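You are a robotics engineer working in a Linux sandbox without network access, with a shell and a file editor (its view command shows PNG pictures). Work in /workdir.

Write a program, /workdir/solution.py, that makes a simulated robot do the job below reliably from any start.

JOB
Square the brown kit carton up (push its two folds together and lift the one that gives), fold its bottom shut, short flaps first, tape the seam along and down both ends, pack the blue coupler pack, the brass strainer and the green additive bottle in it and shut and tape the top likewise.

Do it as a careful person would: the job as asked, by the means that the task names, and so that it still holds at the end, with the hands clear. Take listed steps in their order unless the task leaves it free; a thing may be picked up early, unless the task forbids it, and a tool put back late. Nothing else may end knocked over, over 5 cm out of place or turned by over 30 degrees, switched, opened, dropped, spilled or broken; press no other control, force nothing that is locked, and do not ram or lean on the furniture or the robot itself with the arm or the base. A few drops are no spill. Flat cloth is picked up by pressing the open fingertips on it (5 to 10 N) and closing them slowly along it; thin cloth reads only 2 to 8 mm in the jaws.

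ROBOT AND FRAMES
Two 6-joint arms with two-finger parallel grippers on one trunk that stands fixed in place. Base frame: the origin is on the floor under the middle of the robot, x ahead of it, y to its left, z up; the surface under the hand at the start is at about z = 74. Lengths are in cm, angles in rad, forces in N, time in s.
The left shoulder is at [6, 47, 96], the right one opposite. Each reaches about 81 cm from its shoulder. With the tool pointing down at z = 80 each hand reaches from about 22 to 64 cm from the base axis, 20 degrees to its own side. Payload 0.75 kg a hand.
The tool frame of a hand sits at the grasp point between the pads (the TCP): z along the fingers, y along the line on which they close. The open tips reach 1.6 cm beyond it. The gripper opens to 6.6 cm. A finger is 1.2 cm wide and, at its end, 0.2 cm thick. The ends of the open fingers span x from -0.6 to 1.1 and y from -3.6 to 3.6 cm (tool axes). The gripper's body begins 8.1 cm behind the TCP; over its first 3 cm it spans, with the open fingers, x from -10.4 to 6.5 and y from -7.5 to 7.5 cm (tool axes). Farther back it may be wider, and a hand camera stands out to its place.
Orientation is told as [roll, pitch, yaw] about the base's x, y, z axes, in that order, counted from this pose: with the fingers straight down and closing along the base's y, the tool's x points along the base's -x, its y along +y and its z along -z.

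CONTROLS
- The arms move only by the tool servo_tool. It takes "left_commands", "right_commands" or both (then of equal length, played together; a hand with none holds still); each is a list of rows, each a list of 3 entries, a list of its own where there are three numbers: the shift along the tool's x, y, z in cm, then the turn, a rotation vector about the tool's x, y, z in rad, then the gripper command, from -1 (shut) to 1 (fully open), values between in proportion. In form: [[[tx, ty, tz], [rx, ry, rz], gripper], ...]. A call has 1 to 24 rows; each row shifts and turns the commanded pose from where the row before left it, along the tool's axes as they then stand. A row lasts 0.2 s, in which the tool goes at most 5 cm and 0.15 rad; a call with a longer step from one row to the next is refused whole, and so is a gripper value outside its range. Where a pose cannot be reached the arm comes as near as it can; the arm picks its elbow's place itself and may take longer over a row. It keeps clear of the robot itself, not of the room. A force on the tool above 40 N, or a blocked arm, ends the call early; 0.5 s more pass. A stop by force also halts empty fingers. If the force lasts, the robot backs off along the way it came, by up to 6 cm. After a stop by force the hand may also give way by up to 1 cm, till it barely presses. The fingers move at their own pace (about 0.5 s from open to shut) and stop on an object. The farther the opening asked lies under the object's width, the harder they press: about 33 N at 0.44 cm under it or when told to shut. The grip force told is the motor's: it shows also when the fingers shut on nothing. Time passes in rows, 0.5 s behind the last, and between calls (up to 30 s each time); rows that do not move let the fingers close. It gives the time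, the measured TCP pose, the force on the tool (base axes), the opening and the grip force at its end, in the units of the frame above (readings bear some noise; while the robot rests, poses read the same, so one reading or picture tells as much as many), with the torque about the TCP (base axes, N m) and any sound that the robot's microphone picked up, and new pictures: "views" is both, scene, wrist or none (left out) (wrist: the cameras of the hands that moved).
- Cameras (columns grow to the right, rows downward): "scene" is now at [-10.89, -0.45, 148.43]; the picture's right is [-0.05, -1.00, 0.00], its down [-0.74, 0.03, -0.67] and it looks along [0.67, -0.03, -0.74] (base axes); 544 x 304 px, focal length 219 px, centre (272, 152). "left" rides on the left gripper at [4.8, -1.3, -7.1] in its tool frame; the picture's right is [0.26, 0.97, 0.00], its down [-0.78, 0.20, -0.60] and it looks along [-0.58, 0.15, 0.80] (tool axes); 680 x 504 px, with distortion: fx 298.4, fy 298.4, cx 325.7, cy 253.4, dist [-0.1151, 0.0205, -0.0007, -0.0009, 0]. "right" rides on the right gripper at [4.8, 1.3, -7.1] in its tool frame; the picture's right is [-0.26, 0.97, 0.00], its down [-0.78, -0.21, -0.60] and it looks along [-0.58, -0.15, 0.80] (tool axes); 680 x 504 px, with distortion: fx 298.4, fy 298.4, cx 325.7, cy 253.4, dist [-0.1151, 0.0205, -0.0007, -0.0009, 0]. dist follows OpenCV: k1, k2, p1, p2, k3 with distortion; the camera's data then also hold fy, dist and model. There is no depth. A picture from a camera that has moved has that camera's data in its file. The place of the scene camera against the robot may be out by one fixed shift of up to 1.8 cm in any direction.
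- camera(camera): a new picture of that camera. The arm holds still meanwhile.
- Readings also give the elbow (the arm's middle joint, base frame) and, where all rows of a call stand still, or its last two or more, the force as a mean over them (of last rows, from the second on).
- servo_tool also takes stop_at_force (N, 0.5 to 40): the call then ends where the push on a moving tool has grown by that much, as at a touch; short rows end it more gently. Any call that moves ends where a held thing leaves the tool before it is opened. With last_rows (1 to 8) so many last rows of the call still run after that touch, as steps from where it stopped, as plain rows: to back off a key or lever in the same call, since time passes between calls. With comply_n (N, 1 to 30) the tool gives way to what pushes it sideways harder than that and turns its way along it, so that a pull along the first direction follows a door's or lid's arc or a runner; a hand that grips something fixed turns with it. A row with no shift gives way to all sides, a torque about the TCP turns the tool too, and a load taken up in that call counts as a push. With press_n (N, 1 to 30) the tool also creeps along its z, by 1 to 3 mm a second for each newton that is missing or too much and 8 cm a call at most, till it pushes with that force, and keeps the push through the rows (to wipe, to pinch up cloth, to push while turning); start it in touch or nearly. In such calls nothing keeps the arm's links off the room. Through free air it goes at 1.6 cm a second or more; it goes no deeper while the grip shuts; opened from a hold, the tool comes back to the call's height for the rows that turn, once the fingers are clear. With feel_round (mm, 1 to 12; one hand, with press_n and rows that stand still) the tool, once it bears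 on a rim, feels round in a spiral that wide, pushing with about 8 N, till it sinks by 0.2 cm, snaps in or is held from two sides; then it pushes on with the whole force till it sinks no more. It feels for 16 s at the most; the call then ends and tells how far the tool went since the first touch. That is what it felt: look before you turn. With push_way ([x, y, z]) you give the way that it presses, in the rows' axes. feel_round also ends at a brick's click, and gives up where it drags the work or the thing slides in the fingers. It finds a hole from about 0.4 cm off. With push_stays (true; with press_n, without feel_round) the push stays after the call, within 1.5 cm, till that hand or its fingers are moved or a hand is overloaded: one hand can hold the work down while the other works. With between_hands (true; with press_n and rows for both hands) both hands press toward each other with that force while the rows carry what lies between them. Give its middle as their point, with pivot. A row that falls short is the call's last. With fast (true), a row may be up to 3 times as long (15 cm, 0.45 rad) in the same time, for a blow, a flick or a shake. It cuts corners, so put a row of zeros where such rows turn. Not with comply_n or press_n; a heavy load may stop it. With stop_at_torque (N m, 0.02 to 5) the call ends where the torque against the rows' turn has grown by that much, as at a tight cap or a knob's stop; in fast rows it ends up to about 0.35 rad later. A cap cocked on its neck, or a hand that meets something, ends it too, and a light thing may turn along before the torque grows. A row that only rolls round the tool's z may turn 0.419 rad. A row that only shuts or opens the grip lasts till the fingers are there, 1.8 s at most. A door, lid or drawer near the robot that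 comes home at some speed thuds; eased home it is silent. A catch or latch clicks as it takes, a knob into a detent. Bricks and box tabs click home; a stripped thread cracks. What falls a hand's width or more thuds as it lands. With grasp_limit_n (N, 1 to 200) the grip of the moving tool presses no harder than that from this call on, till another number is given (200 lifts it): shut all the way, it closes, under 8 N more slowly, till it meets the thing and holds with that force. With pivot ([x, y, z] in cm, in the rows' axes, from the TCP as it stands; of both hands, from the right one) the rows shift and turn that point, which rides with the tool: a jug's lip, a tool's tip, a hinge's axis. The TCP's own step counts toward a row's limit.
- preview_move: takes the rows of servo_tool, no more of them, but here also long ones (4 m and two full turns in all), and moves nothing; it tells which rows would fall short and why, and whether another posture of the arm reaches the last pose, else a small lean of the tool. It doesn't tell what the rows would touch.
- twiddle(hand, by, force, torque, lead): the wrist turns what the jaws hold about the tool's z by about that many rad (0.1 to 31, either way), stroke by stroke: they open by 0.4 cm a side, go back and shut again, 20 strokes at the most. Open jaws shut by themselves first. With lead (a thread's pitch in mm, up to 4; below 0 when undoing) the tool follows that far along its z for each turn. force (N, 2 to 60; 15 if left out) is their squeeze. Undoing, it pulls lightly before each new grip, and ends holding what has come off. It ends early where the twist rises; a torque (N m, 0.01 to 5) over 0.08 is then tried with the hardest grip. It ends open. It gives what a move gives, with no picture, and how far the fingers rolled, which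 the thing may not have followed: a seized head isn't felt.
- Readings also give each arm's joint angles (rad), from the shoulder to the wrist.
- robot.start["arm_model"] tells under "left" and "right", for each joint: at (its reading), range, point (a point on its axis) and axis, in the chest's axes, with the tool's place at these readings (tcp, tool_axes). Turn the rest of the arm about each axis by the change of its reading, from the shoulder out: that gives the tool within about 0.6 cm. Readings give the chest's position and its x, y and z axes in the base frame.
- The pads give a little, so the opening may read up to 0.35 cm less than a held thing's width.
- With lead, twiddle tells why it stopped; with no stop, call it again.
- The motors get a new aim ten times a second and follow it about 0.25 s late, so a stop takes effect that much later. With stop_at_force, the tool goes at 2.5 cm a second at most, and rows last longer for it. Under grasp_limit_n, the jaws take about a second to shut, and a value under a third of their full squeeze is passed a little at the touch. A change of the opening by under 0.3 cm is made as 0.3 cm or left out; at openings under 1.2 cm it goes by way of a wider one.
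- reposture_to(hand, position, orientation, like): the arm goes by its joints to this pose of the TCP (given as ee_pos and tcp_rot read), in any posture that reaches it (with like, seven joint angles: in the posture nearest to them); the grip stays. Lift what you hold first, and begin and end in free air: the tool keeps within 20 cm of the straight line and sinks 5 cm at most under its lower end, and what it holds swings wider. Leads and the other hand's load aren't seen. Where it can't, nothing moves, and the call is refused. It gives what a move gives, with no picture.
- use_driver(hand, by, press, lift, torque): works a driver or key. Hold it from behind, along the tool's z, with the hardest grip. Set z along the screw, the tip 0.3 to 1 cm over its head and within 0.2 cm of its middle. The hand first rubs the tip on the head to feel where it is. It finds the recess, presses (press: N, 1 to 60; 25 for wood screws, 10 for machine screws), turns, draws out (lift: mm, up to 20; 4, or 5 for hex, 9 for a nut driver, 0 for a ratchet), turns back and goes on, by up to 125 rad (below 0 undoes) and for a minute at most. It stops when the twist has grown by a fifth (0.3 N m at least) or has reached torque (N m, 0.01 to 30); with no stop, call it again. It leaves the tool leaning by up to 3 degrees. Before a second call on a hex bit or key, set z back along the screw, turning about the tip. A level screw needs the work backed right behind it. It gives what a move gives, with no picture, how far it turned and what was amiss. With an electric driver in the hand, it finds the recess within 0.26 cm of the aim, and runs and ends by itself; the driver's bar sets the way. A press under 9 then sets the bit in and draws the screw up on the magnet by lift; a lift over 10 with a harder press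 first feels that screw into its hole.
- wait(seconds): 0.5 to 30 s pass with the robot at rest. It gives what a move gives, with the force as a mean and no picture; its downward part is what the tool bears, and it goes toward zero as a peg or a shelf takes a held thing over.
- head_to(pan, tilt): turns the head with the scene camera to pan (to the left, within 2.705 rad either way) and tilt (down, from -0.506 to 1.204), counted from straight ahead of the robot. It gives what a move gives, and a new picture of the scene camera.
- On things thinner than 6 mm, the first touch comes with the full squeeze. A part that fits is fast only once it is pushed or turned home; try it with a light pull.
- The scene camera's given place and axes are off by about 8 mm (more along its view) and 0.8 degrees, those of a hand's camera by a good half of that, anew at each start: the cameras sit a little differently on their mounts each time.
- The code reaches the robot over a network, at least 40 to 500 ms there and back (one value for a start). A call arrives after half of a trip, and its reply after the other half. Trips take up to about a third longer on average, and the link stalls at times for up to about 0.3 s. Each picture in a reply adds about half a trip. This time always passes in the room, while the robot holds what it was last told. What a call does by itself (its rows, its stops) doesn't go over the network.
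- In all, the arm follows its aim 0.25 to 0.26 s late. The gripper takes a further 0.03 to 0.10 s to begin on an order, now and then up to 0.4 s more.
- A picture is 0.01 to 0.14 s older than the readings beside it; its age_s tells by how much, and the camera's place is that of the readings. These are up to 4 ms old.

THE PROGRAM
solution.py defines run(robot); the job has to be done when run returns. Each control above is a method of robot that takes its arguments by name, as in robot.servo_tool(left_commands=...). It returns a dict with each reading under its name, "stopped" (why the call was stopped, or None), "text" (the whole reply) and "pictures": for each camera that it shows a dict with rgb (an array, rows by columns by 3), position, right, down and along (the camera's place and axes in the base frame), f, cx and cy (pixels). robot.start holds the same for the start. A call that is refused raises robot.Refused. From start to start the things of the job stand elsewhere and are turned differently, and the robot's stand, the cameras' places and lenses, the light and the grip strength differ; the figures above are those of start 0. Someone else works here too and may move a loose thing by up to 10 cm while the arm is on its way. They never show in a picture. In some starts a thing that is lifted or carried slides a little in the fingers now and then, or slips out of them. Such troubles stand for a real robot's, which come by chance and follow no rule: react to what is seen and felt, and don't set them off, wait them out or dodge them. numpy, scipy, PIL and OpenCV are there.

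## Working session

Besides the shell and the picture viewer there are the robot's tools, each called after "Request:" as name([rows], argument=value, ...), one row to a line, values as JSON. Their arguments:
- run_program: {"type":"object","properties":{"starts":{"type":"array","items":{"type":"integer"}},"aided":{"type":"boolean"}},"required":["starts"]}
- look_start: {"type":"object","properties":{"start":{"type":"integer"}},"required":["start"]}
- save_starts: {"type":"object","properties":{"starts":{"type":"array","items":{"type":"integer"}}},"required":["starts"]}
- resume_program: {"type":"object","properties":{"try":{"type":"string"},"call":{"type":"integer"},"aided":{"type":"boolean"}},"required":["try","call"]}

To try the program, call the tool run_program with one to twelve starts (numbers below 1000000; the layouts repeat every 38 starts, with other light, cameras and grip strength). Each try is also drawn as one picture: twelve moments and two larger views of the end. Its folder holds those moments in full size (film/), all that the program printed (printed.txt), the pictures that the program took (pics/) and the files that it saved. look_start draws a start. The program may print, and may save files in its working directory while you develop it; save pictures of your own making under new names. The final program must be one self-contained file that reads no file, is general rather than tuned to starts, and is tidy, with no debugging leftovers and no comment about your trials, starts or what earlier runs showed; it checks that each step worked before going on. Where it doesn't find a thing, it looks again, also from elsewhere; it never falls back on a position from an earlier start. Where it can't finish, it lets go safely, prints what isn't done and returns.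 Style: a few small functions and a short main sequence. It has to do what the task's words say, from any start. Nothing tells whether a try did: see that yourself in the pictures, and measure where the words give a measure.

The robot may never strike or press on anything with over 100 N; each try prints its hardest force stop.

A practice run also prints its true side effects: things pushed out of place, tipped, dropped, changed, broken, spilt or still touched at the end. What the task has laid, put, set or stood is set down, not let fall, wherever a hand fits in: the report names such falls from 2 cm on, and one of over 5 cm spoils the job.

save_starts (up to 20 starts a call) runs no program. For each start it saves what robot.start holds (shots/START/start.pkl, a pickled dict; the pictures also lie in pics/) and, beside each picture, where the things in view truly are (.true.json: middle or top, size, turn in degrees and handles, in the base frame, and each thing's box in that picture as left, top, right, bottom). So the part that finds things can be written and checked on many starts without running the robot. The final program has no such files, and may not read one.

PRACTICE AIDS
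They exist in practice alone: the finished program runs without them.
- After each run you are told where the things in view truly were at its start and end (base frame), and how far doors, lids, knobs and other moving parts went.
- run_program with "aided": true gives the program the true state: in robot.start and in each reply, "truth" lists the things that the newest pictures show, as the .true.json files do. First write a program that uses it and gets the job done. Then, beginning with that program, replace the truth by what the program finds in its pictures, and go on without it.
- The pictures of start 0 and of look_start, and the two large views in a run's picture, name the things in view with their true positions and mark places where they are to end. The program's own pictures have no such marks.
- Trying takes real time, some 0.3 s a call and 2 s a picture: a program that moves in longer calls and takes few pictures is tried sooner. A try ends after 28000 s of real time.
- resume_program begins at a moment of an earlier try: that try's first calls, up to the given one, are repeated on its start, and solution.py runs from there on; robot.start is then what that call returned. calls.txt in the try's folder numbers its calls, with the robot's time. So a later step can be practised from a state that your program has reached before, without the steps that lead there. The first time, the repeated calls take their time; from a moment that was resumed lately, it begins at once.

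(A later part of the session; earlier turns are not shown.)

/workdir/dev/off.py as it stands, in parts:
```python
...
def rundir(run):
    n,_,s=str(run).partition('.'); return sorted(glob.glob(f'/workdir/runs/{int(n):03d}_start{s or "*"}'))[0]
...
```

```bash
cd /workdir; cat dev/tape.py dev/main.py dev/dbg.py dev/off.py dev/see.py dev/film.py
```

```text
# ---------------------------------------------------------------- taping

ROLLER = np.array([14.15, -5.05, 0])


def handle(tilt=0.68, roll=0.0):
    """The tool frame on the tape gun's handle, in the gun's frame."""
    return frame([-4.9, -1.65, -0.9], turn(X, roll)) @ tool(0, [np.sin(tilt), 0, -np.cos(tilt)], -Y)


def over_gun(rig, G):
    """Joint vector over a gun that lies at G, and the grasp on it, rolled a little where the wrist is at its end."""
    for roll in (0, 0.03, -0.03, 0.06, -0.06, 0.1, -0.1):
        way = [frame(7.5 * Z) @ G @ handle(0.86, roll), G @ handle(roll=roll)]
        joints = np.array([rig.solve('right', T, (postures('right', T) or [REST])[0]) for T in way])
        if np.abs(joints[:, 3]).max() < 3.02 and np.ptp(joints[:, 3]) < 1.5:
            return joints[0], way[1]
    raise Stuck('the tape gun lies out of reach')


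def hold(rig, H):
    """Note how the right hand holds the gun: its tool frame in the gun's frame, or None."""
    rig.held = H
    rig.load['right'] = [] if H is None else [(carry(inv(H), [3.3, 0, 0]), 4.2 * Z)]
    rig.point['right'] = TIP if H is None else carry(inv(H), ROLLER)
    rig.hull['right'] = HULL if H is None else np.vstack([HULL, carry(inv(H), block((-15.5, 4, 15.5), (-6.3, 4), (-3, 3)))])


def take_gun(rig):
    rig.grip['right'] = 1
    G = rig.home
    for _ in range(4):
        rig.travel(views='wrist', right=over_gun(rig, G)[0])
        seen, before = find_thing(rig.views()[0], GUN), G
        G = seen.frame if seen else search(rig, GUN)
        if seen and np.abs((G - before)[:2] * [8, 8, 8, 1]).max() < 1.5:
            break
    above, grasp = over_gun(rig, G)
    rig.move(speed=8, rest=1, right=[above, grasp])
    rig.trim('right')
    rig.jaws(right=0)
    if not 1.6 < rig.width('right') < 2.8:
        raise Stuck('the tape gun was not grasped')
    hold(rig, handle())
    rig.move(speed=6, right=above)


def put_gun_back(rig):
    above, grasp = over_gun(rig, rig.home)
    rig.travel(speed=14, right=above)
    rig.move(speed=6, rest=1, right=frame(0.2 * Z) @ grasp)
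    hold(rig, None)
    rig.jaws(right=6.6)
    rig.move(speed=12, right=above)


def measure_grip(rig):
    """See how the upright gun sits in the hand."""
    view, T = rig.look('scene'), rig.pose('right')
    found = patches(view, GUN)
    if len(found):
        seen = fit_thing(view, found, GUN, T @ inv(rig.held), [0.3, 0.1, 0.5, 0.01, 0.15, 0.01])
        print('grip', seen.misfit, seen.sure.sum(1), carry(handle() @ inv(T) @ seen.frame, ROLLER) - ROLLER)
        if seen.misfit < 0.7:
            hold(rig, inv(seen.frame) @ T)


def tape(rig, shape):
    """Run the gun up the far wall, along the seam and down the near wall, and cut the tape."""
    def gun(s, z, tilt):
        a = np.radians(tilt)
        return U @ tool([s, 0, top + z], -Y, [np.cos(a), 0, np.sin(a)]) @ frame(-ROLLER) @ rig.held

    def roll(stops, push=(0, 0, 0), speed=3.5):
        rig.move(speed=speed, rest=1, push={'right': U[:3, :3] @ push}, right=[gun(*stop) for stop in stops])
        return rig.heard
    top, U = HINGE[shape] + 0.55, on_table(*rig.carton[:3])
    take_gun(rig)
    U = see(rig, shape, bend=0.03)
    rig.travel(speed=14, right=rig.solve('right', gun(16, 2, 0), postures('right', eased('right', gun(16, 2, 0), 60))[0]))
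    roll([(14.8, -5.8, -3)], speed=7)
    measure_grip(rig)
    roll([(13.5, -5.8, -3)])
    for force in (5, 7, 9):
        roll([(12.5, -5.8, -3)], -force * X, 1.5)
        if 'rip' in roll([(12.5, -3.3, -3)], -force * X):
            break
        roll([(13.5, -5.8, -3)])
    else:
        raise Stuck('the tape does not stick')
    roll([(12.5, -0.3, -3)], -force * X)
    roll([(12.3, 0.9, 0), (11.4, 1.4, 2), (9.5, 1.2, 5)], -2 * X)
    roll([(8.5, 1, 8)], -X - 7 * Z)
    roll([(4, 1, 8)], -7 * Z)
    aside = U @ tips([-1, 6.5, top], [0, -0.75, -1], -Z)
    rig.move(speed=7, push={'left': 0 * Z}, left=[frame(2 * Z) @ rig.target('left'), frame(2 * Z) @ aside, aside])
    rig.move(rest=1, push={'left': -18 * Z}, left=aside)
    roll([(-2, 1.1, 15), (-7, 1.1, 30), (-10.5, 1.1, 45)], -7 * Z, 4.5)
    roll([(-11.5, 1.2, 48), (-12.7, 0.5, 52)])
    roll([(-12.9, -1.6, 56)])
    roll([(-12.5, -1.6, 56)], 5 * X, 1)
    roll([(-12.5, -5.8, 56)], 5 * X)
    for tilt in (48, 42, 36, 30, 24):
        clear = max(2.55 * np.cos(np.radians(tilt)) - np.sin(np.radians(tilt)) - 1.2, 0)
        if 'snap' in roll([(-12.5 - clear, -5.8, tilt)], 5 * X):
            break
    else:
        raise Stuck('the tape was not cut')
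    roll([(-16, -4.5, tilt)])
    away = gun(-17, 18 - top, 30)
    rig.move(speed=12, right=[away, frame([3, -32, 4]) @ away])
    rig.move(push={'left': 0 * Z}, left=frame([0, 8, 8]) @ aside)
    put_gun_back(rig)
    see(rig, shape, bend=0.1)

STEPS=[calibrate,make_room,square_up,stand_up,lambda r:fold_short(r,upended),lambda r:fold_long(r,upended),lambda r:tape(r,upended),turn_over,spread_flaps,pack,lambda r:fold_short(r,upright),lambda r:fold_long(r,upright),lambda r:tape(r,upright)]
def main(rig,spy):
    for k in range(getattr(rig,'step',0),LAST+1):
        rig.step=k
        if k: spy.mark(); print('== step',k,'from call',spy.n,'t=%d'%rig.reply['t'])
        STEPS[k](rig)
    rig.step=LAST+1; spy.mark(); print('== end',spy.n)
import pickle
np.set_printoptions(suppress=True,linewidth=200,precision=2)
class Spy:
    def __init__(s,robot):
        s.r=robot; s.start=robot.start; s.Refused=robot.Refused; s.log=[dict(name='start',r=robot.start)]; s.truth={}; s.rig=None; s.n=0
        s.note(robot.start)
    def note(s,r):
        for t in r.get('truth',[]): s.truth[t['name'].replace('brown kit carton ','')]=dict(t,n=s.n)
    def __getattr__(s,name):
        def f(**kw):
            r=getattr(s.r,name)(**kw); s.n+=1; s.note(r)
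            import copy
            st=None if s.rig is None else copy.deepcopy({k:({t.name:T for t,T in v.items()} if k=='kit' else getattr(v,'__name__',v)) for k,v in vars(s.rig).items() if k not in('robot','reply')})
            s.log.append(dict(name=name,kw=kw,r=r,rig=st,n=s.n))
            if r.get('stopped'): print('  STOPPED',s.n,r['stopped'])
            for k,v in r.items():
                if not any(w in k for w in ['ee_pos','tcp_rot','force','torque','grip_width','joint','elbow','chest','head','truth','pictures','text','stopped','heard','taken','stops so far']) and k!='t': print('  MSG',s.n,k,v)
            return r
        return f
    def box(s,dx=(.5,0,0)):
        t=max((s.truth[k] for k in('left wall','back wall') if k in s.truth),key=lambda t:t['n']+.5*('back' in t['name']))
        back='back' in t['name']; a=np.radians(180-t['now'] if back else t['now']); z=-unit(t['axis']); d=np.subtract(t['pivot'],t['centre']); d=unit(d-z*(d@z))
        sl=7.5*np.array([np.cos(a),-np.sin(a),0]); piv=sl+(11 if back else -11)*X; dl=unit(piv-carton(np.eye(4),a)[0][3 if back else 0][:3,3])
        R=np.column_stack([d,np.cross(z,d),z])@np.column_stack([dl,np.cross(Z,dl),Z]).T
        return frame(t['pivot']-R@piv+dx,R)
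    def mark(s): s.rig.reply=s.wait(seconds=.5)
    def save(s): pickle.dump(s.log,open('log.pkl','wb'))
    def state(s,tag=''):
        o=[]
        for k,t in s.truth.items():
            if t['n']!=s.n: continue
            if 'now' in t and (abs(t['now'])<1 or k=='back wall'): continue
            if 'now' in t: o.append(''.join(w[:2] if i==0 else w[0] for i,w in enumerate(k.split()[:2]))+'=%d'%t['now'])
            elif k=='brown kit carton' or (k=='red tape gun' and t['tilt']+abs(t['yaw']-5)>0): o.append('%s%s y%d t%d'%(k[-3:],t['centre'],t['yaw'],t['tilt']))
        r=s.rig.reply
        print(s.n,tag,' '.join(sorted(o)),*['|%s %s e%s F%s w%.2f'%(h[0],s.rig.pose(h)[:3,3].round(1),(s.rig.pose(h)-s.rig.target(h))[:3,3].round(1),np.round(r[h+'_wrist_force']),r[h+'_grip_width']) for h in SIDE])
def run(robot):
    spy=Spy(robot); rig=Rig(spy); spy.rig=rig
    if RESUME:
        import base64; spy.n,st=pickle.loads(base64.b64decode(RESUME)); vars(rig).update(st); spy.note(robot.start); rig.kit={t:rig.kit[t.name] for t in KIT if t.name in rig.kit}
        if isinstance(getattr(rig,'shape',0),str): rig.shape=globals()[rig.shape]
    try: main(rig,spy)
    except Exception:
        import traceback; print('FAILED at',spy.n,*[l.strip()[-70:] for l in traceback.format_exc().splitlines()[3:] if 'File' in l or l[0]!=' '],sep='\n  ')
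    finally: spy.save()
# offline helpers
import os; os.environ["OPENBLAS_NUM_THREADS"]="1"
import pickle,json,sys,time,glob
for _f in open('/workdir/dev/BASE').read().split(): exec(open(f'/workdir/dev/{_f}.py').read())
np.set_printoptions(suppress=True,linewidth=200,precision=2)
def rundir(run):
    n,_,s=str(run).partition('.'); return sorted(glob.glob(f'/workdir/runs/{int(n):03d}_start{s or "*"}'))[0]
def load(run): return pickle.load(open(rundir(run)+'/log.pkl','rb'))
def qq(r,h): return np.delete(np.array(r[h+'_joint angles']),2)
def allviews(L,only=None):
    out=[]; last=None
    cal=[e['rig']['cal'] for e in L if e.get('rig')][-1]
    for i,e in enumerate(L):
        r=e['r']
        if 'left_joint angles' in r: last=r
        if only is not None and e.get('n',i) not in only: continue
        for n,p in r.get('pictures',{}).items():
            v=View(n,p,qq(last,n) if n in SIDE else None).correct(cal); v.i=i; v.n=e.get('n',i); v.truth={t['name'].replace('brown kit carton ',''):t for t in r.get('truth',[])}; v.reply=last; v.rig=e.get('rig'); out.append(v)
    return out
def dots(im,P,col,r=1):
    for p in P:
        if np.isfinite(p).all() and abs(p).max()<3000: cv2.circle(im,(int(round(p[0]*16)),int(round(p[1]*16))),r*16,col,-1,cv2.LINE_AA,4)
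def wire(im,v,frames,halves,col=(0,255,255)):
    for T,h in zip(frames,halves):
        for a,s,t in itertools.product(range(3),(-1,1),(-1,1)):
            p=np.roll([0,s,t],a)*h+np.linspace(-h[a],h[a],8)[:,None]*np.eye(3)[a]
            w=carry(T,p)
            if ((w-v.pose[:3,3])@v.pose[:3,2]>2).all(): cv2.polylines(im,[(v.pixels(w)*16).astype(np.int32)],False,col,1,cv2.LINE_AA,4)
def sheet(ims,cols,sc=1,out='/workdir/tmp/a.png'):
    H=max(i.shape[0] for i in ims);W=max(i.shape[1] for i in ims)
    ims=[np.pad(i,((0,H-i.shape[0]),(0,W-i.shape[1]),(0,0))) for i in ims]
    while len(ims)%cols: ims.append(ims[0]*0)
    cv2.imwrite(out,cv2.resize(np.vstack([np.hstack(ims[i:i+cols]) for i in range(0,len(ims),cols)]),None,fx=sc,fy=sc,interpolation=cv2.INTER_AREA))
def bgr(v): return v.rgb[:,:,::-1].copy()
grav=own_weight
# usage: see.py run cols scale call:cam ...   (cam l/r/s; call alone = all cams); scene cropped+enlarged
exec(open('/workdir/dev/off.py').read())
L=load(sys.argv[1]); ims=[]
for a in sys.argv[4:]:
    n,_,c=a.partition(':')
    for e in L:
        if 'n' in e and (n=='' or e['n']==int(n)):
            for k,p in e['r'].get('pictures',{}).items():
                if c and k[0] not in c: continue
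                im=p['rgb'][:,:,::-1].copy()
                if k=='scene':
                    v=View(k,p,None); u=v.pixels([42,float(os.environ.get('CY',-12)),86]); w=p['f']*float(os.environ.get('W',1.1))
                    im=cv2.resize(cv2.getRectSubPix(im,(int(w),int(w*504/680)),tuple(u)),(680,504),interpolation=cv2.INTER_CUBIC)
                elif p['down'][2]>0: im=im[::-1,::-1].copy()
                cv2.putText(im,f"{e.get('n')}{k[0]}",(3,24),0,.9,(0,255,255),2); ims.append(im)
sheet(ims,int(sys.argv[2]),float(sys.argv[3]))
# usage: film.py run cols scale idx...  (crops the film frames)
exec(open('/workdir/dev/off.py').read())
d=glob.glob('/workdir/runs/%03d_*'%int(sys.argv[1]))[0]; F=sorted(glob.glob(d+'/film/*.png')); ims=[]
for i in (map(int,sys.argv[4:]) if sys.argv[4:] else range(len(F))):
    im=cv2.imread(F[i]); h,w=im.shape[:2]; im=cv2.resize(im[int(.05*h):int(.8*h),int(.2*w):int(.8*w)],(680,476),interpolation=cv2.INTER_CUBIC); cv2.putText(im,F[i].split('/')[-1][:-4],(3,24),0,.9,(0,255,255),2); ims.append(im)
sheet(ims,int(sys.argv[2]),float(sys.argv[3]))
```

```bash
cd /workdir; cat dev/vis.py dev/fit.py dev/cal.py dev/box.py
```

```text
# ---------------------------------------------------------------- pictures

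def carry(T, points):
    return np.asarray(points, float) @ T[:3, :3].T + T[:3, 3]


def scatter(frames, points):
    """Each point carried by its own frame."""
    return np.einsum('nij,nj->ni', frames[:, :3, :3], points) + frames[:, :3, 3]


def nudge(x):
    """Frame from a shift and a rotation vector."""
    return frame(x[:3], turn(x[3:6], 1))


def on_table(x, y, yaw):
    return frame([x, y, TABLE], turn(Z, yaw))


def place_of(T):
    return np.array([T[0, 3], T[1, 3], np.arctan2(T[1, 0], T[0, 0])])


def joint_error(hand, q, cal):
    """True less read joint angles: fixed offsets, and a shoulder that bends under the arm."""
    return cal[6:12] + cal[12] * own_weight(hand, q) * np.eye(6)[1]


def true_pose(hand, q, cal):
    return forward(hand, q + joint_error(hand, q, cal))


class View:
    """One picture, its lens, and the colour maps that the searches run on."""

    def __init__(self, name, picture, q):
        self.name, self.q, self.rgb = name, q, picture['rgb']
        self.pose = frame(picture['position'], np.array([picture[k] for k in ('right', 'down', 'along')]).T)
        self.tool = np.eye(4) if q is None else forward(name, q)
        self.mount = inv(self.tool) @ self.pose
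        self.focal = np.array([picture['f'], picture.get('fy', picture['f'])])
        self.centre = np.array([picture['cx'], picture['cy']]) - 0.5
        self.dist = np.array(picture.get('dist', np.zeros(5)), float)
        smooth = cv2.GaussianBlur(self.rgb.astype(np.float32), (0, 0), 0.8)
        flat = smooth[::4, ::4].reshape(-1, 3)
        white = np.median(flat[flat.min(1) >= np.percentile(flat.min(1), 92)], axis=0)
        if np.ptp(white) > 0.25 * white.max():
            white = np.full(3, white.max())
        self.colour = smooth / white
        r, g, b = self.colour.transpose(2, 0, 1)
        self.bright = self.colour.max(2)
        self.brown = (r - b) / (r + b + 0.15)
        self.hue = cv2.cvtColor(cv2.GaussianBlur(self.colour.astype(np.float32), (0, 0), 0.8), cv2.COLOR_RGB2HSV)[..., 0]
        self.vivid = np.ptp(self.colour, axis=2) / (self.bright + 0.2)

    def correct(self, cal):
        """Take the camera's pose from a calibration."""
        c = cal[self.name]
        self.tool = np.eye(4) if self.q is None else true_pose(self.name, self.q, c)
        self.pose = self.tool @ self.mount @ nudge(c)
        return self

    def pixels(self, points):
        d = (np.asarray(points, float) - self.pose[:3, 3]) @ self.pose[:3, :3]
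        xy = d[..., :2] / np.maximum(d[..., 2:], 0.1)
        r = np.minimum((xy ** 2).sum(-1, keepdims=True), 4.0)
        k1, k2, p1, p2, _ = self.dist
        skew = np.array([p2, p1])
        return (xy * (1 + k1 * r + k2 * r * r + 2 * (xy @ skew)[..., None]) + r * skew) * self.focal + self.centre

    def rays(self, pixels):
        xy = (np.asarray(pixels, float).reshape(-1, 1, 2) - self.centre) / self.focal
        xy = cv2.undistortPointsIter(xy, np.eye(3), self.dist, None, None, (cv2.TERM_CRITERIA_COUNT, 20, 0))[:, 0]
        return np.column_stack([xy, np.ones(len(xy))]) @ self.pose[:3, :3].T

    def on_level(self, pixels, z):
        rays = self.rays(pixels)
        return self.pose[:3, 3] + rays * ((z - self.pose[2, 3]) / np.minimum(rays[:, 2:], -1e-3))


def sample(image, pixels):
    return map_coordinates(image, [pixels[..., 1], pixels[..., 0]], order=1, cval=np.nan)


def first_hit(eye, points, frames, halves):
    """Share of the way from the eye to each point at which the first box is met."""
    back = inv(frames)
    start = (back[:, :3, :3] @ eye + back[:, :3, 3])[:, None]
    way = (points - eye) @ back[:, :3, :3].transpose(0, 2, 1) + 1e-9
    a, b = (-halves[:, None] - start) / way, (halves[:, None] - start) / way
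    enter, leave = np.minimum(a, b).max(2), np.maximum(a, b).min(2)
    return np.where((enter < leave) & (enter > 0), enter, np.inf).min(0)


def outline(view, frames, halves, step=1.0):
    """Points on the silhouette of a set of boxes: box index, place in the box, pixel, outward normal."""
    eye, found = view.pose[:3, 3], []
    for i, (T, h) in enumerate(zip(frames, halves)):
        c = carry(inv(T), eye)
        for a, s, t in itertools.product(range(3), (-1, 1), (-1, 1)):
            corner, along = np.roll([0, s, t], a), np.eye(3)[a]
            if h[a] > 0.6 and np.count_nonzero(corner * c > h) == 1:
                p = corner * h + np.linspace(0.4 - h[a], h[a] - 0.4, int(2 * h[a] / step) + 1)[:, None] * along
                out = unit(np.cross(along, p[0] - c))
                out = T[:3, :3] @ out * np.sign(out @ corner)
                found.append((np.full(len(p), i), p, carry(T, p), np.tile(out, (len(p), 1))))
    index, local, world, out = (np.concatenate(v) for v in zip(*found))
    out *= np.linalg.norm(world - eye, axis=1, keepdims=True) / view.focal[0]
    free = (world - eye) @ view.pose[:3, 2] > 2
    for gap in (0.3, 2.0, 5.0):
        free &= np.isinf(first_hit(eye, world + gap * out, frames, halves))
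    pixel = view.pixels(world[free])
    tangent = view.pixels(world[free] + 0.01 * np.cross(out[free], world[free] - eye)) - pixel
    normal = tangent[:, ::-1] * [-1, 1] / np.linalg.norm(tangent, axis=1, keepdims=True)
    return index[free], local[free], pixel, normal


def brown_edges(view, pixel, normal, reach):
    """Where brown ends along each normal, and which of these edges are clear."""
    steps = np.arange(-reach - 3, reach + 3.1)
    line = pixel[:, None] + steps[:, None] * normal[:, None]
    brown, bright = sample(view.brown, line), sample(view.bright, line)
    blue = sample(view.colour[..., 2], line)
    drop = np.nan_to_num(brown[:, :-4] - brown[:, 4:])
    clear = (drop > 0.055) & (brown[:, :-4] > 0.09) & (brown[:, 4:] < 0.11) & (bright[:, 4:] > 0.42)
    score = np.nan_to_num(blue[:, 3:-1] - blue[:, 1:-3])
    best = np.clip((score * clear * (1 - 0.5 * np.abs(steps[2:-2]) / (reach + 1))).argmax(1), 1, score.shape[1] - 2)
    rows = np.arange(len(pixel))
    a, b, c = (score[rows, best + k] for k in (-1, 0, 1))
    offset = steps[best + 2] + np.clip(0.5 * (a - c) / np.minimum(a - 2 * b + c, -1e-6), -0.5, 0.5)
    return pixel + offset[:, None] * normal, clear[rows, best] & (b > 0.03) & (b >= np.maximum(a, c))


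def match(view, model, reach, edges=brown_edges):
    index, local, pixel, normal = outline(view, *model)
    seen, good = edges(view, pixel, normal, reach)
    return index[good], local[good], seen[good], normal[good]


def misfit(view, frames, matches):
    index, local, seen, normal = matches
    return ((view.pixels(scatter(frames[index], local)) - seen) * normal).sum(1)


def settle(residual, x, prior, spread, noise, rounds=3, trust=0.15):
    """Robust Gauss-Newton steps on pixel residuals, with a Gaussian prior."""
    x = np.array(x, float)
    for _ in range(rounds):
        r = residual(x)
        J = np.column_stack([(residual(x + d * 1e-3) - r) * 1e3 for d in np.diag(spread)])
        w = trust / (noise ** 2 + r ** 2)
        x -= spread * np.linalg.solve(J.T @ (J * w[:, None]) + np.eye(len(x)), J.T @ (w * r) + (x - prior) / spread)
    return x


# ---------------------------------------------------------------- the carton's shape

LENGTH, WIDTH, DEPTH, BOARD, FLAP = 22.0, 15.0, 10.0, 0.36, 7.6
LYING = np.column_stack([X, -Z, Y])


def carton(T, angle=np.pi / 2, bottom=np.zeros(4), top=np.zeros(4)):
    """The twelve boards of the carton. Its frame has x along the seam and z from bottom to top;
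    the walls are counted -x, -y, +x, +y, and a flap's angle grows as it is folded in."""
    slant = WIDTH / 2 * np.array([np.cos(angle), -np.sin(angle), 0])
    corners = [s * LENGTH / 2 * X + t * slant for s, t in ((-1, -1), (-1, 1), (1, 1), (1, -1), (-1, -1))]
    frames, halves = [], []
    for i, (a, b) in enumerate(zip(corners, corners[1:])):
        half, height = np.linalg.norm(b - a) / 2, DEPTH / 2 + BOARD * (0.5 + i % 2)
        R = turn(Z, np.arctan2(b[1] - a[1], b[0] - a[0]))
        wall = T @ frame((a + b) / 2 - R[:, 1] * BOARD / 2, R)
        frames.append(wall)
        halves.append([half, BOARD / 2, height])
        for end, fold in ((-1, bottom[i]), (1, top[i])):
            frames.append(wall @ frame(end * height * Z, turn(X, -end * fold)) @ frame(end * FLAP / 2 * Z))
            halves.append([half - SLOT[i % 2], BOARD / 2, FLAP / 2])
    return np.array(frames), np.array(halves)

SLOT = (0.35, 0.35)


def lying(x, y, yaw, angle):
    """Frame of the carton on its long wall; x, y is the middle of that wall."""
    return frame([x, y, TABLE + BOARD], turn(Z, yaw)) @ frame(WIDTH / 2 * np.array([np.cos(angle), 0, np.sin(angle)]), LYING)


# ---------------------------------------------------------------- the loose things

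COMPASS = np.array([np.cos(np.arange(24) * np.pi / 12), np.sin(np.arange(24) * np.pi / 12)])
ANY_YAW = np.arange(12) * np.pi / 6


def block(xs, ys, zs):
    return np.array(list(itertools.product(xs, ys, zs)), float)


def rod(a, b, radius, sides=6):
    """Corners of a prism from a to b."""
    R = tool(0, np.subtract(b, a), Z + 1e-3 * Y)[:3, :3]
    ring = np.array([radius * R @ turn(Z, 2 * np.pi * k / sides)[:, 0] for k in range(sides)])
    return np.vstack([ring + a, ring + b])


@dataclass(eq=False)
class Thing:
    """A loose thing: its colour, half size, coloured parts, ways to rest, and grips (point, axis, width)."""
    name: str
    hues: tuple
    vivid: tuple
    half: tuple
    parts: list
    rests: list = (np.eye(3),)
    grips: list = ()


Sighting = namedtuple('Sighting', 'misfit frame seen sure')
PACK = Thing('blue coupler pack', (200, 240), (0.2, 1), (4.5, 2.4, 1.7), [block((-4.5, 4.5), (-2.4, 2.4), (-1.7, 1.7))],
             [np.eye(3), turn(X, QUARTER), turn(Y, QUARTER)], [(0.6 * Z, Y, 4.8), (0 * Z, Z, 3.4)])
STRAINER = Thing('brass strainer', (39, 54), (0.15, 1), (2.6, 2.35, 1.2),
                 [np.vstack([rod([-2.6, -1, 0], [2.6, -1, 0], 1.27), rod([1.0, 1.3, 0], [1.3, 1.8, 0], 0.87)])],
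                 [np.eye(3), turn(X, np.pi)], [(-0.8 * Y, X, 5.2), ([-1.8, -1, 0], Y, 2.7)])
BOTTLE = Thing('green additive bottle', (105, 165), (0.07, 1), (2.5, 1.6, 3.9),
               [np.vstack([block((-2.5, 2.5), (-0.85, 0.85), (-3.5, 1.8)), block((-1.8, 1.8), (-1.55, 1.55), (-3.5, 1.8))])],
               [np.eye(3), turn(X, QUARTER), turn(Y, QUARTER)], [(0 * Z, Y, 3.2), (0 * Z, X, 5.0)])
GUN = Thing('tape gun', (-14, 14), (0.25, 1), (15.35, 6.25, 2.9),
            [rod([3.3, 0.85, 2.4], [3.3, 0.85, 2.45], 3.63, 24), block((-15.35, -2.7), (-2.67, -0.63), (-2.0, 1.2))])
SHEET = Thing('flat carton', (26, 42), (0.14, 0.38), (18.5, 13.1, 0.45), [block((-11, 26), (-13.1, 13.1), (-0.45, 0.45))])
KIT = (PACK, STRAINER, BOTTLE)


def patches(view, thing):
    """For each patch of a thing's colour: how far it reaches each way, and where nothing cuts it off."""
    (low, high), (dull, gaudy) = thing.hues, thing.vivid
    mask = ((view.hue - low) % 360 < high - low) & (view.vivid > dull) & (view.vivid < gaudy)
    mask = cv2.morphologyEx(mask.astype(np.uint8), cv2.MORPH_CLOSE, np.ones((3, 3)))
    cover = cv2.erode(((view.bright < 0.33) & (view.vivid < 0.12)).astype(np.uint8), np.ones((3, 3)))
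    cover = cv2.dilate(cover, np.ones((11, 11)), borderType=cv2.BORDER_CONSTANT, borderValue=1)
    found = []
    for line in cv2.findContours(mask, cv2.RETR_LIST, cv2.CHAIN_APPROX_NONE)[0]:
        if cv2.contourArea(line, True) < -12:
            far = line[(line[:, 0] @ COMPASS).argmax(0), 0]
            found.append([(far * COMPASS.T).sum(1) + 0.5, 1 - cover[far[:, 1], far[:, 0]]])
    return np.reshape(found, (-1, 2, 24))


def reaches(view, thing, T):
    return np.array([(view.pixels(carry(T, p)) @ COMPASS).max(0) for p in thing.parts])


def fit_thing(view, found, thing, T, spread):
    """Move a thing's frame till its parts fill the nearest patches."""
    def residual(x):
        return reaches(view, thing, T @ nudge(x)) + x[6] - seen
    x = prior = np.zeros(7)
    scale = view.focal[0] / np.linalg.norm(T[:3, 3] - view.pose[:3, 3])
    seen, sure = found[np.abs(reaches(view, thing, T)[:, None] - found[:, 0]).sum(2).argmin(1)].transpose(1, 0, 2)
    for noise in (1.0, 0.3, 0.1):
        x = settle(lambda x: (residual(x) * sure).ravel(), x, prior, np.r_[spread, 1] + 1e-6, noise * scale, 2, 20 * noise)
    off = residual(x) / scale
    return Sighting(np.minimum(np.where(sure, np.abs(off), np.maximum(-off, 0.35)), 2).mean(), T @ nudge(x), seen, sure)


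def resting(thing, R):
    """A thing's frame, turned by R, over the point that it rests on."""
    return frame(np.abs(R[2]) @ thing.half * Z, R)


def find_thing(view, thing, yaws=ANY_YAW):
    """The best sighting of a thing on the table, or None where the view doesn't show it."""
    found, sightings = patches(view, thing), []
    for (reach, _), (tumbled, R) in itertools.product(found, enumerate(thing.rests)):
        rest = resting(thing, R)
        part = carry(rest, thing.parts[0])
        middle = view.on_level(COMPASS @ reach / 12, TABLE + part[:, 2].mean())[0]
        size = reach.mean() / (view.pixels(part - part.mean(0) + middle) @ COMPASS).max(0).mean()
        if 0.55 < size < 1.5 and 18 < middle[0] < 76 and abs(middle[1]) < 85:
            for yaw in yaws:
                start = frame(middle, turn(Z, yaw)) @ frame(-part.mean(0)) @ rest
                s = fit_thing(view, found, thing, start, np.r_[9 - 9 * np.abs(R[2]), np.abs(R[2])])
                sightings.append(s._replace(misfit=s.misfit + 0.07 * bool(tumbled)))
    return min((s for s in sightings if s.misfit < 0.4), key=lambda s: s.misfit, default=None)


# ---------------------------------------------------------------- calibration

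FLAT = 0.035
FLAT_YAWS = np.radians([-130, -90, -50])
FINGERTIPS = np.array([[0.8, -3.3, 1.6], [0.8, 3.3, 1.6]])
ARM_SPREAD = np.r_[[0.4] * 3, [0.008] * 3, 0.02, 0.015, 0.015, 0.05, 0.03, 0.04, 0.001]
SURVEY = {'left': [((25, 13, 113), 0.7), ((49, 20, 105), 1.8), ((37, 38, 100), -0.7), ((49, 40, 113), -0.7), ((34, 18, 113), -1.4)],
          'right': [((49, -42, 104), -1.9), ((26, -21, 106), -0.5), ((25, -27, 105), 1.2), ((33, -50, 102), 2.1), ((51, -43, 104), 0.9)]}


def fingertips(views):
    """Pixels of the open fingers' corners: the fingers are what stays dark in all of a hand's views."""
    view = views[0]
    dark = cv2.morphologyEx((np.max([v.bright for v in views], axis=0) < 0.55).astype(np.uint8), cv2.MORPH_OPEN, np.ones((3, 3)))
    pixels, corners = np.argwhere(dark)[:, ::-1], []
    for guess, way in zip(view.pixels(carry(view.tool, FINGERTIPS)), ([0.7, -1], [-0.7, -1])):
        near = np.vstack([pixels[np.linalg.norm(pixels - guess, axis=1) < 55], guess - np.multiply(way, 55)])
        corners.append(near[np.argsort(near @ way)[-3:]].mean(0) + np.multiply(way, 0.9))
    return np.array(corners)


def adjust(views):
    """Fit joint offsets and camera mounts to the fingertips, the loose things and the flat carton's edges."""
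    scene, marks = views[-1], []
    for thing, yaws in ((SHEET, FLAT_YAWS), (PACK, ANY_YAW), (STRAINER, ANY_YAW), (GUN, ANY_YAW)):
        seen = [(v, s) for v in views for s in [find_thing(v, thing, yaws)] if s]
        if seen:
            middle = np.median([s.frame[:3, 3] for _, s in seen], axis=0)
            seen = sorted(seen, key=lambda pair: pair[1].misfit + 0.03 * np.linalg.norm(pair[1].frame[:3, 3] - middle))
            marks.append((thing, [(v, s) for v, s in seen if np.linalg.norm((s.frame - seen[0][1].frame)[:3, 3]) < 10]))
    if not marks or marks[0][0] is not SHEET:
        return None
    hands = [[v for v in views if v.name == h] for h in SIDE]
    corners = [fingertips(own) for own in hands]

    def unpack(x):
        cal = {'scene': x[:6], 'left': x[6:19], 'right': x[19:32]}
        for view in views:
            view.correct(cal)
        return cal, x[32:].reshape(-1, 3)

    def residual(x):
        places = unpack(x)[1]
        parts = [4 * (own[0].pixels(carry(own[0].tool, FINGERTIPS)) - c).ravel() for own, c in zip(hands, corners)]
        parts = [np.repeat(np.concatenate(parts) / 8, 40)]
        for (thing, seen), place in list(zip(marks, places))[bool(matches):]:
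            parts += [((reaches(v, thing, on_table(*place)) - s.seen) * s.sure).ravel() * 0.7 for v, s in seen]
        frames = carton(lying(*places[0], FLAT), FLAT)[0]
        return np.concatenate(parts + [misfit(v, frames, m) for v, m in zip(views, matches)])

    x = prior = np.r_[np.zeros(32), np.ravel([place_of(seen[0][1].frame) for _, seen in marks])]
    spread, matches = np.r_[[1.5] * 3, [0.015] * 3, ARM_SPREAD, ARM_SPREAD, [5, 5, 0.3] * len(marks)], []
    for noise in (12, 5, 2):
        x = settle(residual, x, prior, spread, noise, 2, 0.1 * noise)
    for reach in (10, 6, 4):
        model = carton(lying(*unpack(x)[1][0], FLAT), FLAT)
        matches = [match(v, model, 3 if v is scene else reach) for v in views]
        x = settle(residual, x, prior, spread, reach / 7, 2)
    cal, places = unpack(x)
    frames = carton(lying(*places[0], FLAT), FLAT)[0]
    close = {v: np.count_nonzero(np.abs(misfit(v, frames, m)) < 1.5) for v, m in zip(views, matches)}
    adjust.info = [[close[v] for v in own] for own in hands], [(t.name[:5], len(s)) for t, s in marks], residual(x)[:320:40] * 2, places
    return cal if all(sum(close[v] > 20 for v in own) >= 3 for own in hands) else None


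def calibrate(rig):
    """Look at the table from several postures to learn where the hands and cameras truly are."""
    rig.anchor(*SIDE)
    rig.reply = rig.robot.head_to(pan=-0.1, tilt=0.76)
    sheet = find_thing(rig.views()[0], SHEET, FLAT_YAWS)
    for _ in range(4):
        middle, views = np.clip(sheet.frame[:3, 3] if sheet else [42, -15, TABLE], [31, -34, 0], [54, -2, 99]) - 7.5 * Y, []
        for k in range(5):
            rig.move(views='wrist', rest=1, speed=22, **{h: postures(h, gaze(h, SURVEY[h][k][0], middle, SURVEY[h][k][1]))[0] for h in SIDE})
            views += rig.views()
        views.append(rig.look('scene'))
        before, sheet = sheet, find_thing(views[-1], SHEET, FLAT_YAWS)
        if sheet and (not before or np.abs(sheet.frame - before.frame).max() < 1.5):
            cal = adjust(views)
            if cal:
                rig.cal = cal
                return
    raise Stuck('the flat carton was not found')


# ---------------------------------------------------------------- finding the carton

def tube(x):
    """The carton on its long wall: x, y, yaw and the angle of its end walls."""
    return carton(lying(*x), x[3])


def upended(x):
    """The carton standing on its open top flaps: x, y, yaw and the four flaps that are up."""
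    return carton(on_table(*x[:3]) @ frame(13.15 * Z), top=x[3:])


def upright(x):
    """The carton standing on its shut bottom: x, y, yaw and the four flaps that are up."""
    return carton(on_table(*x[:3]) @ frame(5.7 * Z), bottom=np.full(4, np.pi / 2), top=x[3:])


def seek(view, shape, x):
    """Shift and turn the carton to where its outline best parts brown from the rest."""
    brown = np.clip((view.brown - 0.04) / 0.08, 0, 1) * (view.bright > 0.2)
    clear = (1 - brown) * np.where(view.bright > 0.42, 1, 0.5)
    shifts, best = block(*[np.arange(-13, 13.1)] * 2, [0]), (0, x)
    for swing in np.linspace(-0.8, 0.8, 21):
        model = shape(x + swing * np.eye(len(x))[2])
        index, local, _, normal = outline(view, *model, 2.0)
        pixel = view.pixels(scatter(model[0][index], local) + shifts[:, None])
        score = np.nan_to_num(sample(brown, pixel - 3 * normal) * sample(clear, pixel + 3 * normal)).mean(1)
        score -= 0.004 * np.linalg.norm(shifts, axis=1) + 0.1 * abs(swing)
        if score.max() > best[0]:
            best = score.max(), x + np.r_[shifts[score.argmax(), :2], swing, np.zeros(len(x) - 3)]
    return best[1]


def locate(view, shape, guess, bend=0.15):
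    """The carton's measures in a scene view, from a guess at them."""
    x = prior = seek(view, shape, np.array(guess, float))
    spread = np.r_[2, 2, 0.15, np.full(len(x) - 3, bend)]
    for reach in (9, 6, 4, 3, 3):
        matches = match(view, shape(x), reach)
        x = settle(lambda x: misfit(view, shape(x)[0], matches), x, prior, spread, reach / 4, 2, 0.5)
    _, _, pixel, normal = outline(view, *shape(x))
    inside, outside = pixel - 3 * normal, pixel + 3 * normal
    shown = np.count_nonzero((sample(view.bright, outside) > 0.45) & (sample(view.bright, inside) > 0.35))
    close = np.count_nonzero(np.abs(misfit(view, shape(x)[0], matches)) < 1.5)
    print('locate', shape.__name__, x[:2], np.degrees(x[2:]).round(), close, shown)
    if close < max(25, 0.55 * shown):
        raise Stuck('the carton is not seen as it should be')
    return x
```

```bash
cd /workdir; cat dev/pick.py; cat dev/dry.py; ls runs | tail -5; ls runs/053_start19; du -sh runs; df -h . | tail -1
```

```text
# ---------------------------------------------------------------- picking and placing

PLATE = (frame([0, 0, 80]), (19, 60, 5))
LOOKOUTS = [('left', (30, 28, 110), (45, 22)), ('left', (34, 10, 112), (48, 0)), ('left', (40, 16, 110), (26, 8)),
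            ('right', (30, -48, 110), (44, -52))]


def search(rig, thing):
    """Frame of a thing on the table, from the scene camera or else from a hand's."""
    seen = find_thing(rig.look('scene'), thing)
    for hand, eye, aim in LOOKOUTS:
        if not seen:
            rig.travel(views='both', **{'left': REST, 'right': REST, hand: [gaze(hand, eye, (*aim, TABLE), 0)]})
            seen = best_sighting(rig.views(), thing)
    if not seen:
        raise Stuck('the %s is not to be seen' % thing.name)
    return seen.frame


def best_sighting(views, thing):
    return min(filter(None, (find_thing(v, thing) for v in views)), key=lambda s: s.misfit, default=None)


def hand_points(opening):
    """Points all over the hand, in its tool frame."""
    taper = [(z, min((1.6 - z) / 5.6, 1)) for z in np.arange(1.6, -8, -0.8)]
    half = np.vstack([block((-0.25 - 2.45 * k, 0.8 + 1.9 * k), [opening / 2 + 0.2 + 2.1 * k], [z]) for z, k in taper] + [
        block((-1.6, 1.6), np.arange(0.5, 7.6), (-8, -9.9)), block(np.arange(2.4, 6.5), [2.2], (-7.2, -9.2)),
        block(np.arange(-11, -2), [2.2], (-9.8, -13.6)), block((-2.5, 2.5), [2.5], np.arange(-21, -10))])
    return np.vstack([half, half * [1, -1, 1]])


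def thing_points(thing):
    return block(*[np.linspace(-h, h, 5) for h in thing.half])


def room(points, boxes):
    """The least distance of the points from the boxes."""
    frames, halves = (np.array(v) for v in zip(*boxes))
    return (np.abs((points - frames[:, None, :3, 3]) @ frames[:, :3, :3]) - halves[:, None]).max(2).min()


def squeeze(points, boxes):
    """A cost that grows as the points near the boxes."""
    return 3 * np.exp(-2 * room(points, boxes))


def grasps(thing, T):
    """Ways to take a thing that lies at T, the plainest first: awkwardness, tool frame and width."""
    found = []
    for point, axis, width in thing.grips:
        closing = T[:3, :3] @ axis
        if abs(closing[2]) < 0.1:
            for side, pitch, roll in itertools.product((-1, 1), np.linspace(-0.64, 0.64, 9), np.linspace(-0.24, 0.24, 5)):
                G = tool(carry(T, point), -Z, side * closing) @ frame(0, turn(X, roll) @ turn(Y, pitch)) @ frame(0.75 * Z - TIP)
                lowest = carry(G, HULL)[:, 2].min()
                awkward = 0.1 * np.linalg.norm(point) + 4 * abs(roll) + 0.6 * pitch ** 2
                found.append((awkward, frame(max(TABLE + 0.45 - lowest, 0) * Z) @ G, width))
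    return sorted(found, key=lambda g: g[0])


def effort(way, points, boxes):
    """The cost of a way to the left hand, and the turn of its wrist at the start."""
    joints = np.array([(postures('left', T) or [HIGH])[0] for T in way])
    if (joints[:, 2:] < [0.55, -2, 0.2, -2.8]).any() or (joints[:, 2:] > [3, 2, 2, 2.8]).any():
        return np.inf, 0
    return squeeze(np.vstack([carry(T, points) for T in way]), boxes), joints[0] @ [1, 0, 0, -1, 0, -1]


def plan_transfer(thing, T, spots, boxes, near):
    """The best tool frames to take a thing at T and to set it on one of the spots, and its width; or None."""
    rest = resting(thing, max(thing.rests, key=lambda R: R[2] @ T[2, :3]))
    places = [(worse + squeeze(carry(spot @ rest, thing_points(thing)), boxes), spot @ rest) for worse, spot in spots]
    best = 9, None
    for awkward, G, width in grasps(thing, T):
        taking, wrist = effort([G, G @ frame(-9 * Z)], hand_points(6.6), boxes)
        taking += awkward + 0.2 * max(carry(G, HULL)[:, 0].max() - max(58, T[0, 3] + 3), 0) * (T[1, 3] < 30)
        taking += 0.04 * np.linalg.norm((G - near)[:3, :3])
        for worse, P in places:
            if taking + worse < best[0]:
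                down = P @ inv(T) @ G
                setting, turned = effort([down] + [eased('left', frame(h * Z) @ down) for h in (5, 11)],
                                         hand_points(min(width + 1.2, 6.6)), boxes)
                cost = taking + worse + setting + 0.05 * abs(turned - wrist)
                if cost < best[0] and abs(turned - wrist) < 2.6:
                    best = cost, (G, down, width)
    plan_transfer.cost = best[0]
    return best[1]


def drag(rig, hand, start, end):
    """Press the open fingertips on a thing and slide it over the table."""
    rig.grip[hand] = 1
    rig.travel(**{hand: [eased(hand, frame(8 * Z) @ start), start, end]})
    rig.move(speed=10, **{hand: frame(0.6 * Z) @ start})
    rig.move(speed=1.5, push={hand: -9 * Z}, **{hand: start})
    rig.move(speed=7, rest=1, **{hand: end})
    rig.move(speed=3, push={hand: 0 * Z}, **{hand: frame(Z) @ end})
    rig.move(**{hand: eased(hand, frame(10 * Z) @ end)})


def hover(rig, thing, spots, boxes):
    """Hold the left hand over a thing till its own camera sees it where the plan has it."""
    rig.grip['left'], fresh = 1, False
    for _ in range(7):
        T = rig.kit[thing]
        plan = plan_transfer(thing, T, spots, boxes, rig.target('left'))
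        if plan is None:
            toward = unit([6 - T[0, 3], 47 - T[1, 3], 0])
            top = eased('left', tips(T[:3, 3] + (T[2, 3] - TABLE) * Z, -Z, toward))
            drag(rig, 'left', top, frame(7 * toward) @ top)
            rig.kit[thing], fresh = frame(7 * toward) @ T, False
            continue
        above = plan[0] @ frame(-9 * Z)
        if fresh and np.linalg.norm((above - rig.target('left'))[:3] * [5, 5, 5, 1]) < 3:
            return plan
        rig.travel(views='wrist', left=rig.solve('left', above, postures('left', above)[0]))
        fresh = find_thing(rig.views()[0], thing)
        if not fresh:
            rig.travel(left=REST)
        rig.kit[thing] = fresh.frame if fresh else search(rig, thing)
    raise Stuck('the hand finds no way to the %s' % thing.name)


def way_over(start, end, points, boxes):
    """Tool frames from over the start to over the end, just high enough to pass the boxes."""
    level = [blend(start, end, t) for t in np.linspace(0, 1, 13)]
    lifts = [1 + max([1.5] + [h for h in range(3, 22, 2) if room(carry(frame(h * Z) @ T, points), boxes) < 2]) for T in level]
    lifts = np.maximum.accumulate(np.maximum(lifts, lifts[1:] + [0]))
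    ups = [frame(h * Z) @ T for h, T in zip(lifts, level)] + [frame(h * Z) @ end for h in np.linspace(lifts[-1], 2.5, 4)]
    return [eased('left', T, 59.3) for T in ups]


def transfer(rig, thing, spots, boxes):
    """Pick a thing up with the left hand and set it down on one of the spots."""
    boxes = boxes + [PLATE] + [(T, other.half) for other, T in rig.kit.items() if other is not thing]
    G, down, width = hover(rig, thing, spots, boxes)
    rig.move(speed=10, rest=1, left=[G @ frame(-8 * Z), G @ frame(-3.5 * Z)])
    rig.trim('left')
    rig.move(speed=6, left=G)
    rig.jaws(force=13, left=0)
    if abs(rig.width('left') - width) > 0.9:
        raise Stuck('the %s was not grasped' % thing.name)
    inside = inv(G) @ rig.kit[thing]
    way = way_over(G, down, np.vstack([hand_points(width), carry(inside, thing_points(thing))]), boxes)
    rig.move(speed=14, left=way[:-3])
    rig.move(speed=9, rest=1, left=way[-3:])
    rig.trim('left')
    rig.move(speed=4, rest=1, left=down)
    if abs(rig.width('left') - width) > 0.9:
        raise Stuck('the %s slipped out of the hand' % thing.name)
    rig.jaws(left=min(width + 1.2, 6.6))
    rig.kit[thing] = down @ inside
    rig.move(speed=10, left=way[:-5:-1] + [eased('left', frame(max(way[-4][2, 3] - down[2, 3], 8) * Z) @ down)])
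# usage: dry.py RUN CALL : runs solution.py on a kinematic fake robot from that moment
exec(open('/workdir/dev/off.py').read())
import runpy,copy
L=load(sys.argv[1]); n=int(sys.argv[2]); e=[e for e in L if e.get('n',0)==n][0]
pics={}
for f in L:
    if f.get('n',0)<=n: pics.update(f['r'].get('pictures',{}))
class Fake:
    class Refused(Exception): pass
    def __init__(s):
        s.start=s.r=dict(e['r']); s.q={h:qq(s.r,h) for h in SIDE}; s.aim=copy.deepcopy(e['rig']['aim']); s.cal=e['rig']['cal']; s.n=n
    def out(s,names):
        for h in SIDE:
            T=forward(h,s.q[h]); s.r[h+'_joint angles']=list(np.insert(s.q[h],2,0)); s.r[h+'_ee_pos']=list(T[:3,3]); s.r[h+'_tcp_rot']=list(Rotation.from_matrix(T[:3,:3]@DOWN).as_euler('xyz'))
        s.n+=1
        return dict(s.r,stopped=None,pictures={k:pics[k] for k in names if k in pics})
    def servo_tool(s,views='none',**k):
        for h in SIDE:
            w=set()
            for r in k.get(h+'_commands',[]):
                s.aim[h]=s.aim[h]@nudge(np.r_[r[0],r[1]]); q=inverse(h,s.aim[h],s.q[h])
                if q is None: w.add('far'); continue
                s.q[h]=q+SAG*own_weight(h,q); s.r[h+'_grip_width']=(r[2]+1)*3.3
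                T=true_pose(h,s.q[h],s.cal[h]); P=carry(T,[[a,b,-8.1] for a,b in((-10.4,2),(-10.4,-2),(6.5,3),(6.5,-3),(2,7.5),(2,-7.5),(-2,7.5),(-2,-7.5))])
                if P[:,2].min()<74.5: w.add('table')
                if ((P[:,0]<20)&(P[:,2]<85)).any(): w.add('plate')
                if ((q<LOW+.02)|(q>HIGH-.02)).any(): w.add('limit%s'%np.flatnonzero((q<LOW+.02)|(q>HIGH-.02)))
            if w: print('  WARN',s.n+1,h,w)
        return s.out({'none':[],'wrist':[h for h in SIDE if h+'_commands' in k],'scene':['scene'],'both':['scene']+[h for h in SIDE if h+'_commands' in k]}[views])
    def camera(s,camera): return s.out([camera])
    def head_to(s,**k): return s.out(['scene'])
    def wait(s,**k): return s.out([])
os.chdir('/workdir/tmp'); g=runpy.run_path('/workdir/solution.py')
if len(sys.argv)<4: g['Spy'].state=lambda *a:None
g['run'](Fake()); print('dry ok')
052_start3
052_start30
052_start7
053_start19
053_start30
calls.txt
film
film.png
log.pkl
pics
printed.txt
solution.py
835M	runs
/dev/vda        252G  2.4G   79G   3% /
```

```bash
cd /workdir; python3 - <<'E'
s=open('mk').read()
s=s.replace("d=glob.glob('runs/%03d_*'%int(a[1]))[0];","_n,_,_s=a[1].partition('.'); d=sorted(glob.glob('runs/%03d_start%s'%(int(_n),_s or '*')))[0];")
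open('mk','w').write(s)
s=open('dev/film.py').read()
s=s.replace("d=glob.glob('/workdir/runs/%03d_*'%int(sys.argv[1]))[0]","d=rundir(sys.argv[1])")
open('dev/film.py','w').write(s)
E
cat runs/053_start19/printed.txt | tail -20; LAST=7 ./mk -r 53.19 106 main
```

```text
== step 1 from call 10 t=28
== step 2 from call 55 t=113
locate tube [40.4  -7.46] [-90.   2.] 167 177
locate tube [41.34 -0.32] [-90.   2.] 177 195
locate tube [41.35 -0.31] [-90.   2.] 179 195
locate tube [40.86 -7.34] [-91.  83.] 123 130
== step 3 from call 89 t=167
locate tube [40.87 -7.32] [-91.  83.] 132 130
locate upended [40.37 -6.69] [-62.  -1.   2.   4.   3.] 135 151
== end 106
resume runs/053_start19 106
```

Request:
resume_program(try="053_start19", call=106, aided=true)

```text
start 19: the program ran to its end; ended at 213 s after 11 calls; force stops 0; side effects: kit carton right is still touched; kit carton left is still touched; kit carton left bottom is still touched; kit carton right bottom is still touched; picture: runs/054_start19/film.png
truly, at the start (base frame, cm): brown kit carton middle [40.0, -7.5, 74.2], turned -90.0 degrees; blue coupler pack middle [53.9, 27.3, 75.7], turned -37.0 degrees; brown kit carton inside top [35.0, -7.5, 81.8], turned -90.0 degrees; brass strainer middle [57.4, 8.2, 75.2], turned 121.0 degrees; green additive bottle middle [30.4, 18.5, 77.9], turned 127.0 degrees; brown kit carton left bottom flap middle [31.0, -4.0, 74.8], turned to 0.0 degrees (shut 90.0, open 0.0); brown kit carton front bottom flap middle [30.6, -7.5, 74.2], turned to 0.0 degrees (shut 90.0, open 0.0); brown kit carton back bottom flap middle [30.6, -22.5, 75.1], turned to 0.0 degrees (shut 90.0, open 0.0); brown kit carton left wall middle [40.0, -4.0, 74.8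], turned to 2.0 degrees (shut 90.0, open 0.0); brown kit carton back wall middle [40.0, -22.5, 75.1], turned to 178.0 degrees (shut 90.0, open 0.0); brown kit carton left top flap middle [49.0, -4.0, 74.8], turned to 0.0 degrees (shut 90.0, open 0.0); brown kit carton front top flap middle [49.4, -7.5, 74.2], turned to 0.0 degrees (shut 90.0, open 0.0); brown kit carton back top flap middle [49.4, -22.5, 75.1], turned to 0.0 degrees (shut 90.0, open 0.0)
truly, at the end (base frame, cm): brown kit carton middle [32.7, -10.0, 87.3], turned -61.0 degrees; blue coupler pack middle [56.6, 36.2, 75.7], turned -91.0 degrees; brown kit carton inside top [39.4, -6.2, 92.2], turned -61.0 degrees; brass strainer middle [46.0, 36.1, 75.2], turned 1.0 degrees; green additive bottle middle [34.7, 36.1, 77.9], turned -180.0 degrees; brown kit carton left bottom flap middle [34.5, 2.6, 88.7], turned to 165.0 degrees (shut 90.0, open 0.0); brown kit carton right bottom flap middle [44.3, -15.0, 88.9], turned to 162.2 degrees (shut 90.0, open 0.0); brown kit carton left wall middle [34.0, 3.5, 87.2], turned to 89.5 degrees (shut 90.0, open 0.0); brown kit carton right wall middle [44.9, -16.1, 87.4], turned to 89.5 degrees (shut 90.0, open 0.0); brown kit carton left top flap middle [34.1, 3.4, 78.2], turned to -0.0 degrees (shut 90.0, open 0.0); brown kit carton back bottom flap middle [46.1, -2.5, 96.7], turned to 0.1 degrees (shut 90.0, open 0.0); brown kit carton front bottom flap middle [32.7, -9.9, 96.7], turned to 0.0 degrees (shut 90.0, open 0.0); brown kit carton back wall middle [46.2, -2.6, 87.3], turned to 90.5 degrees (shut 90.0, open 0.0); brown kit carton front top flap middle [32.8, -10.0, 77.9], turned to 0.6 degrees (shut 90.0, open 0.0); brown kit carton back top flap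 middle [46.3, -2.7, 77.9], turned to -0.4 degrees (shut 90.0, open 0.0); leaflet middle [77.9, -15.0, 87.3], turned -90.0 degrees
truly, parts that move: brown kit carton left bottom flap turns from 90 (shut) to 0 (open) degrees: 0 at the start, 0 to 165.1 on the way, 165 at the end; brown kit carton front bottom flap turns from 90 (shut) to 0 (open) degrees: 0 at the start, 0 to 0 on the way, 0 at the end; brown kit carton back bottom flap turns from 90 (shut) to 0 (open) degrees: 0 at the start, 0 to 0.1 on the way, 0.1 at the end; brown kit carton left wall turns from 90 (shut) to 0 (open) degrees: 2 at the start, 2 to 135 on the way, 89.5 at the end; brown kit carton back wall turns from 90 (shut) to 0 (open) degrees: 178 at the start, 45 to 178 on the way, 90.5 at the end; brown kit carton left top flap turns from 90 (shut) to 0 (open) degrees: 0 at the start, 0 to 0 on the way, -0 at the end; brown kit carton front top flap turns from 90 (shut) to 0 (open) degrees: 0 at the start, 0 to 0.6 on the way, 0.6 at the end; brown kit carton back top flap turns from 90 (shut) to 0 (open) degrees: 0 at the start, -0.4 to 0.2 on the way, -0.4 at the end
== step 4 from call 107 t=192
locate upended [40.37 -6.7 ] [-62.  -1.   2.   4.   3.] 126 144
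  STOPPED 115 stopped in row 1 (left hand): the held thing left the tool; the commanded pose is now the measured one
FAILED at
  117
  File "solution.py", line 1275, in main
  File "solution.py", line 1270, in <lambda>
  File "solution.py", line 1079, in fold_short
  File "solution.py", line 427, in move
  <run_path>.Stuck: an arm was stopped on its way
```

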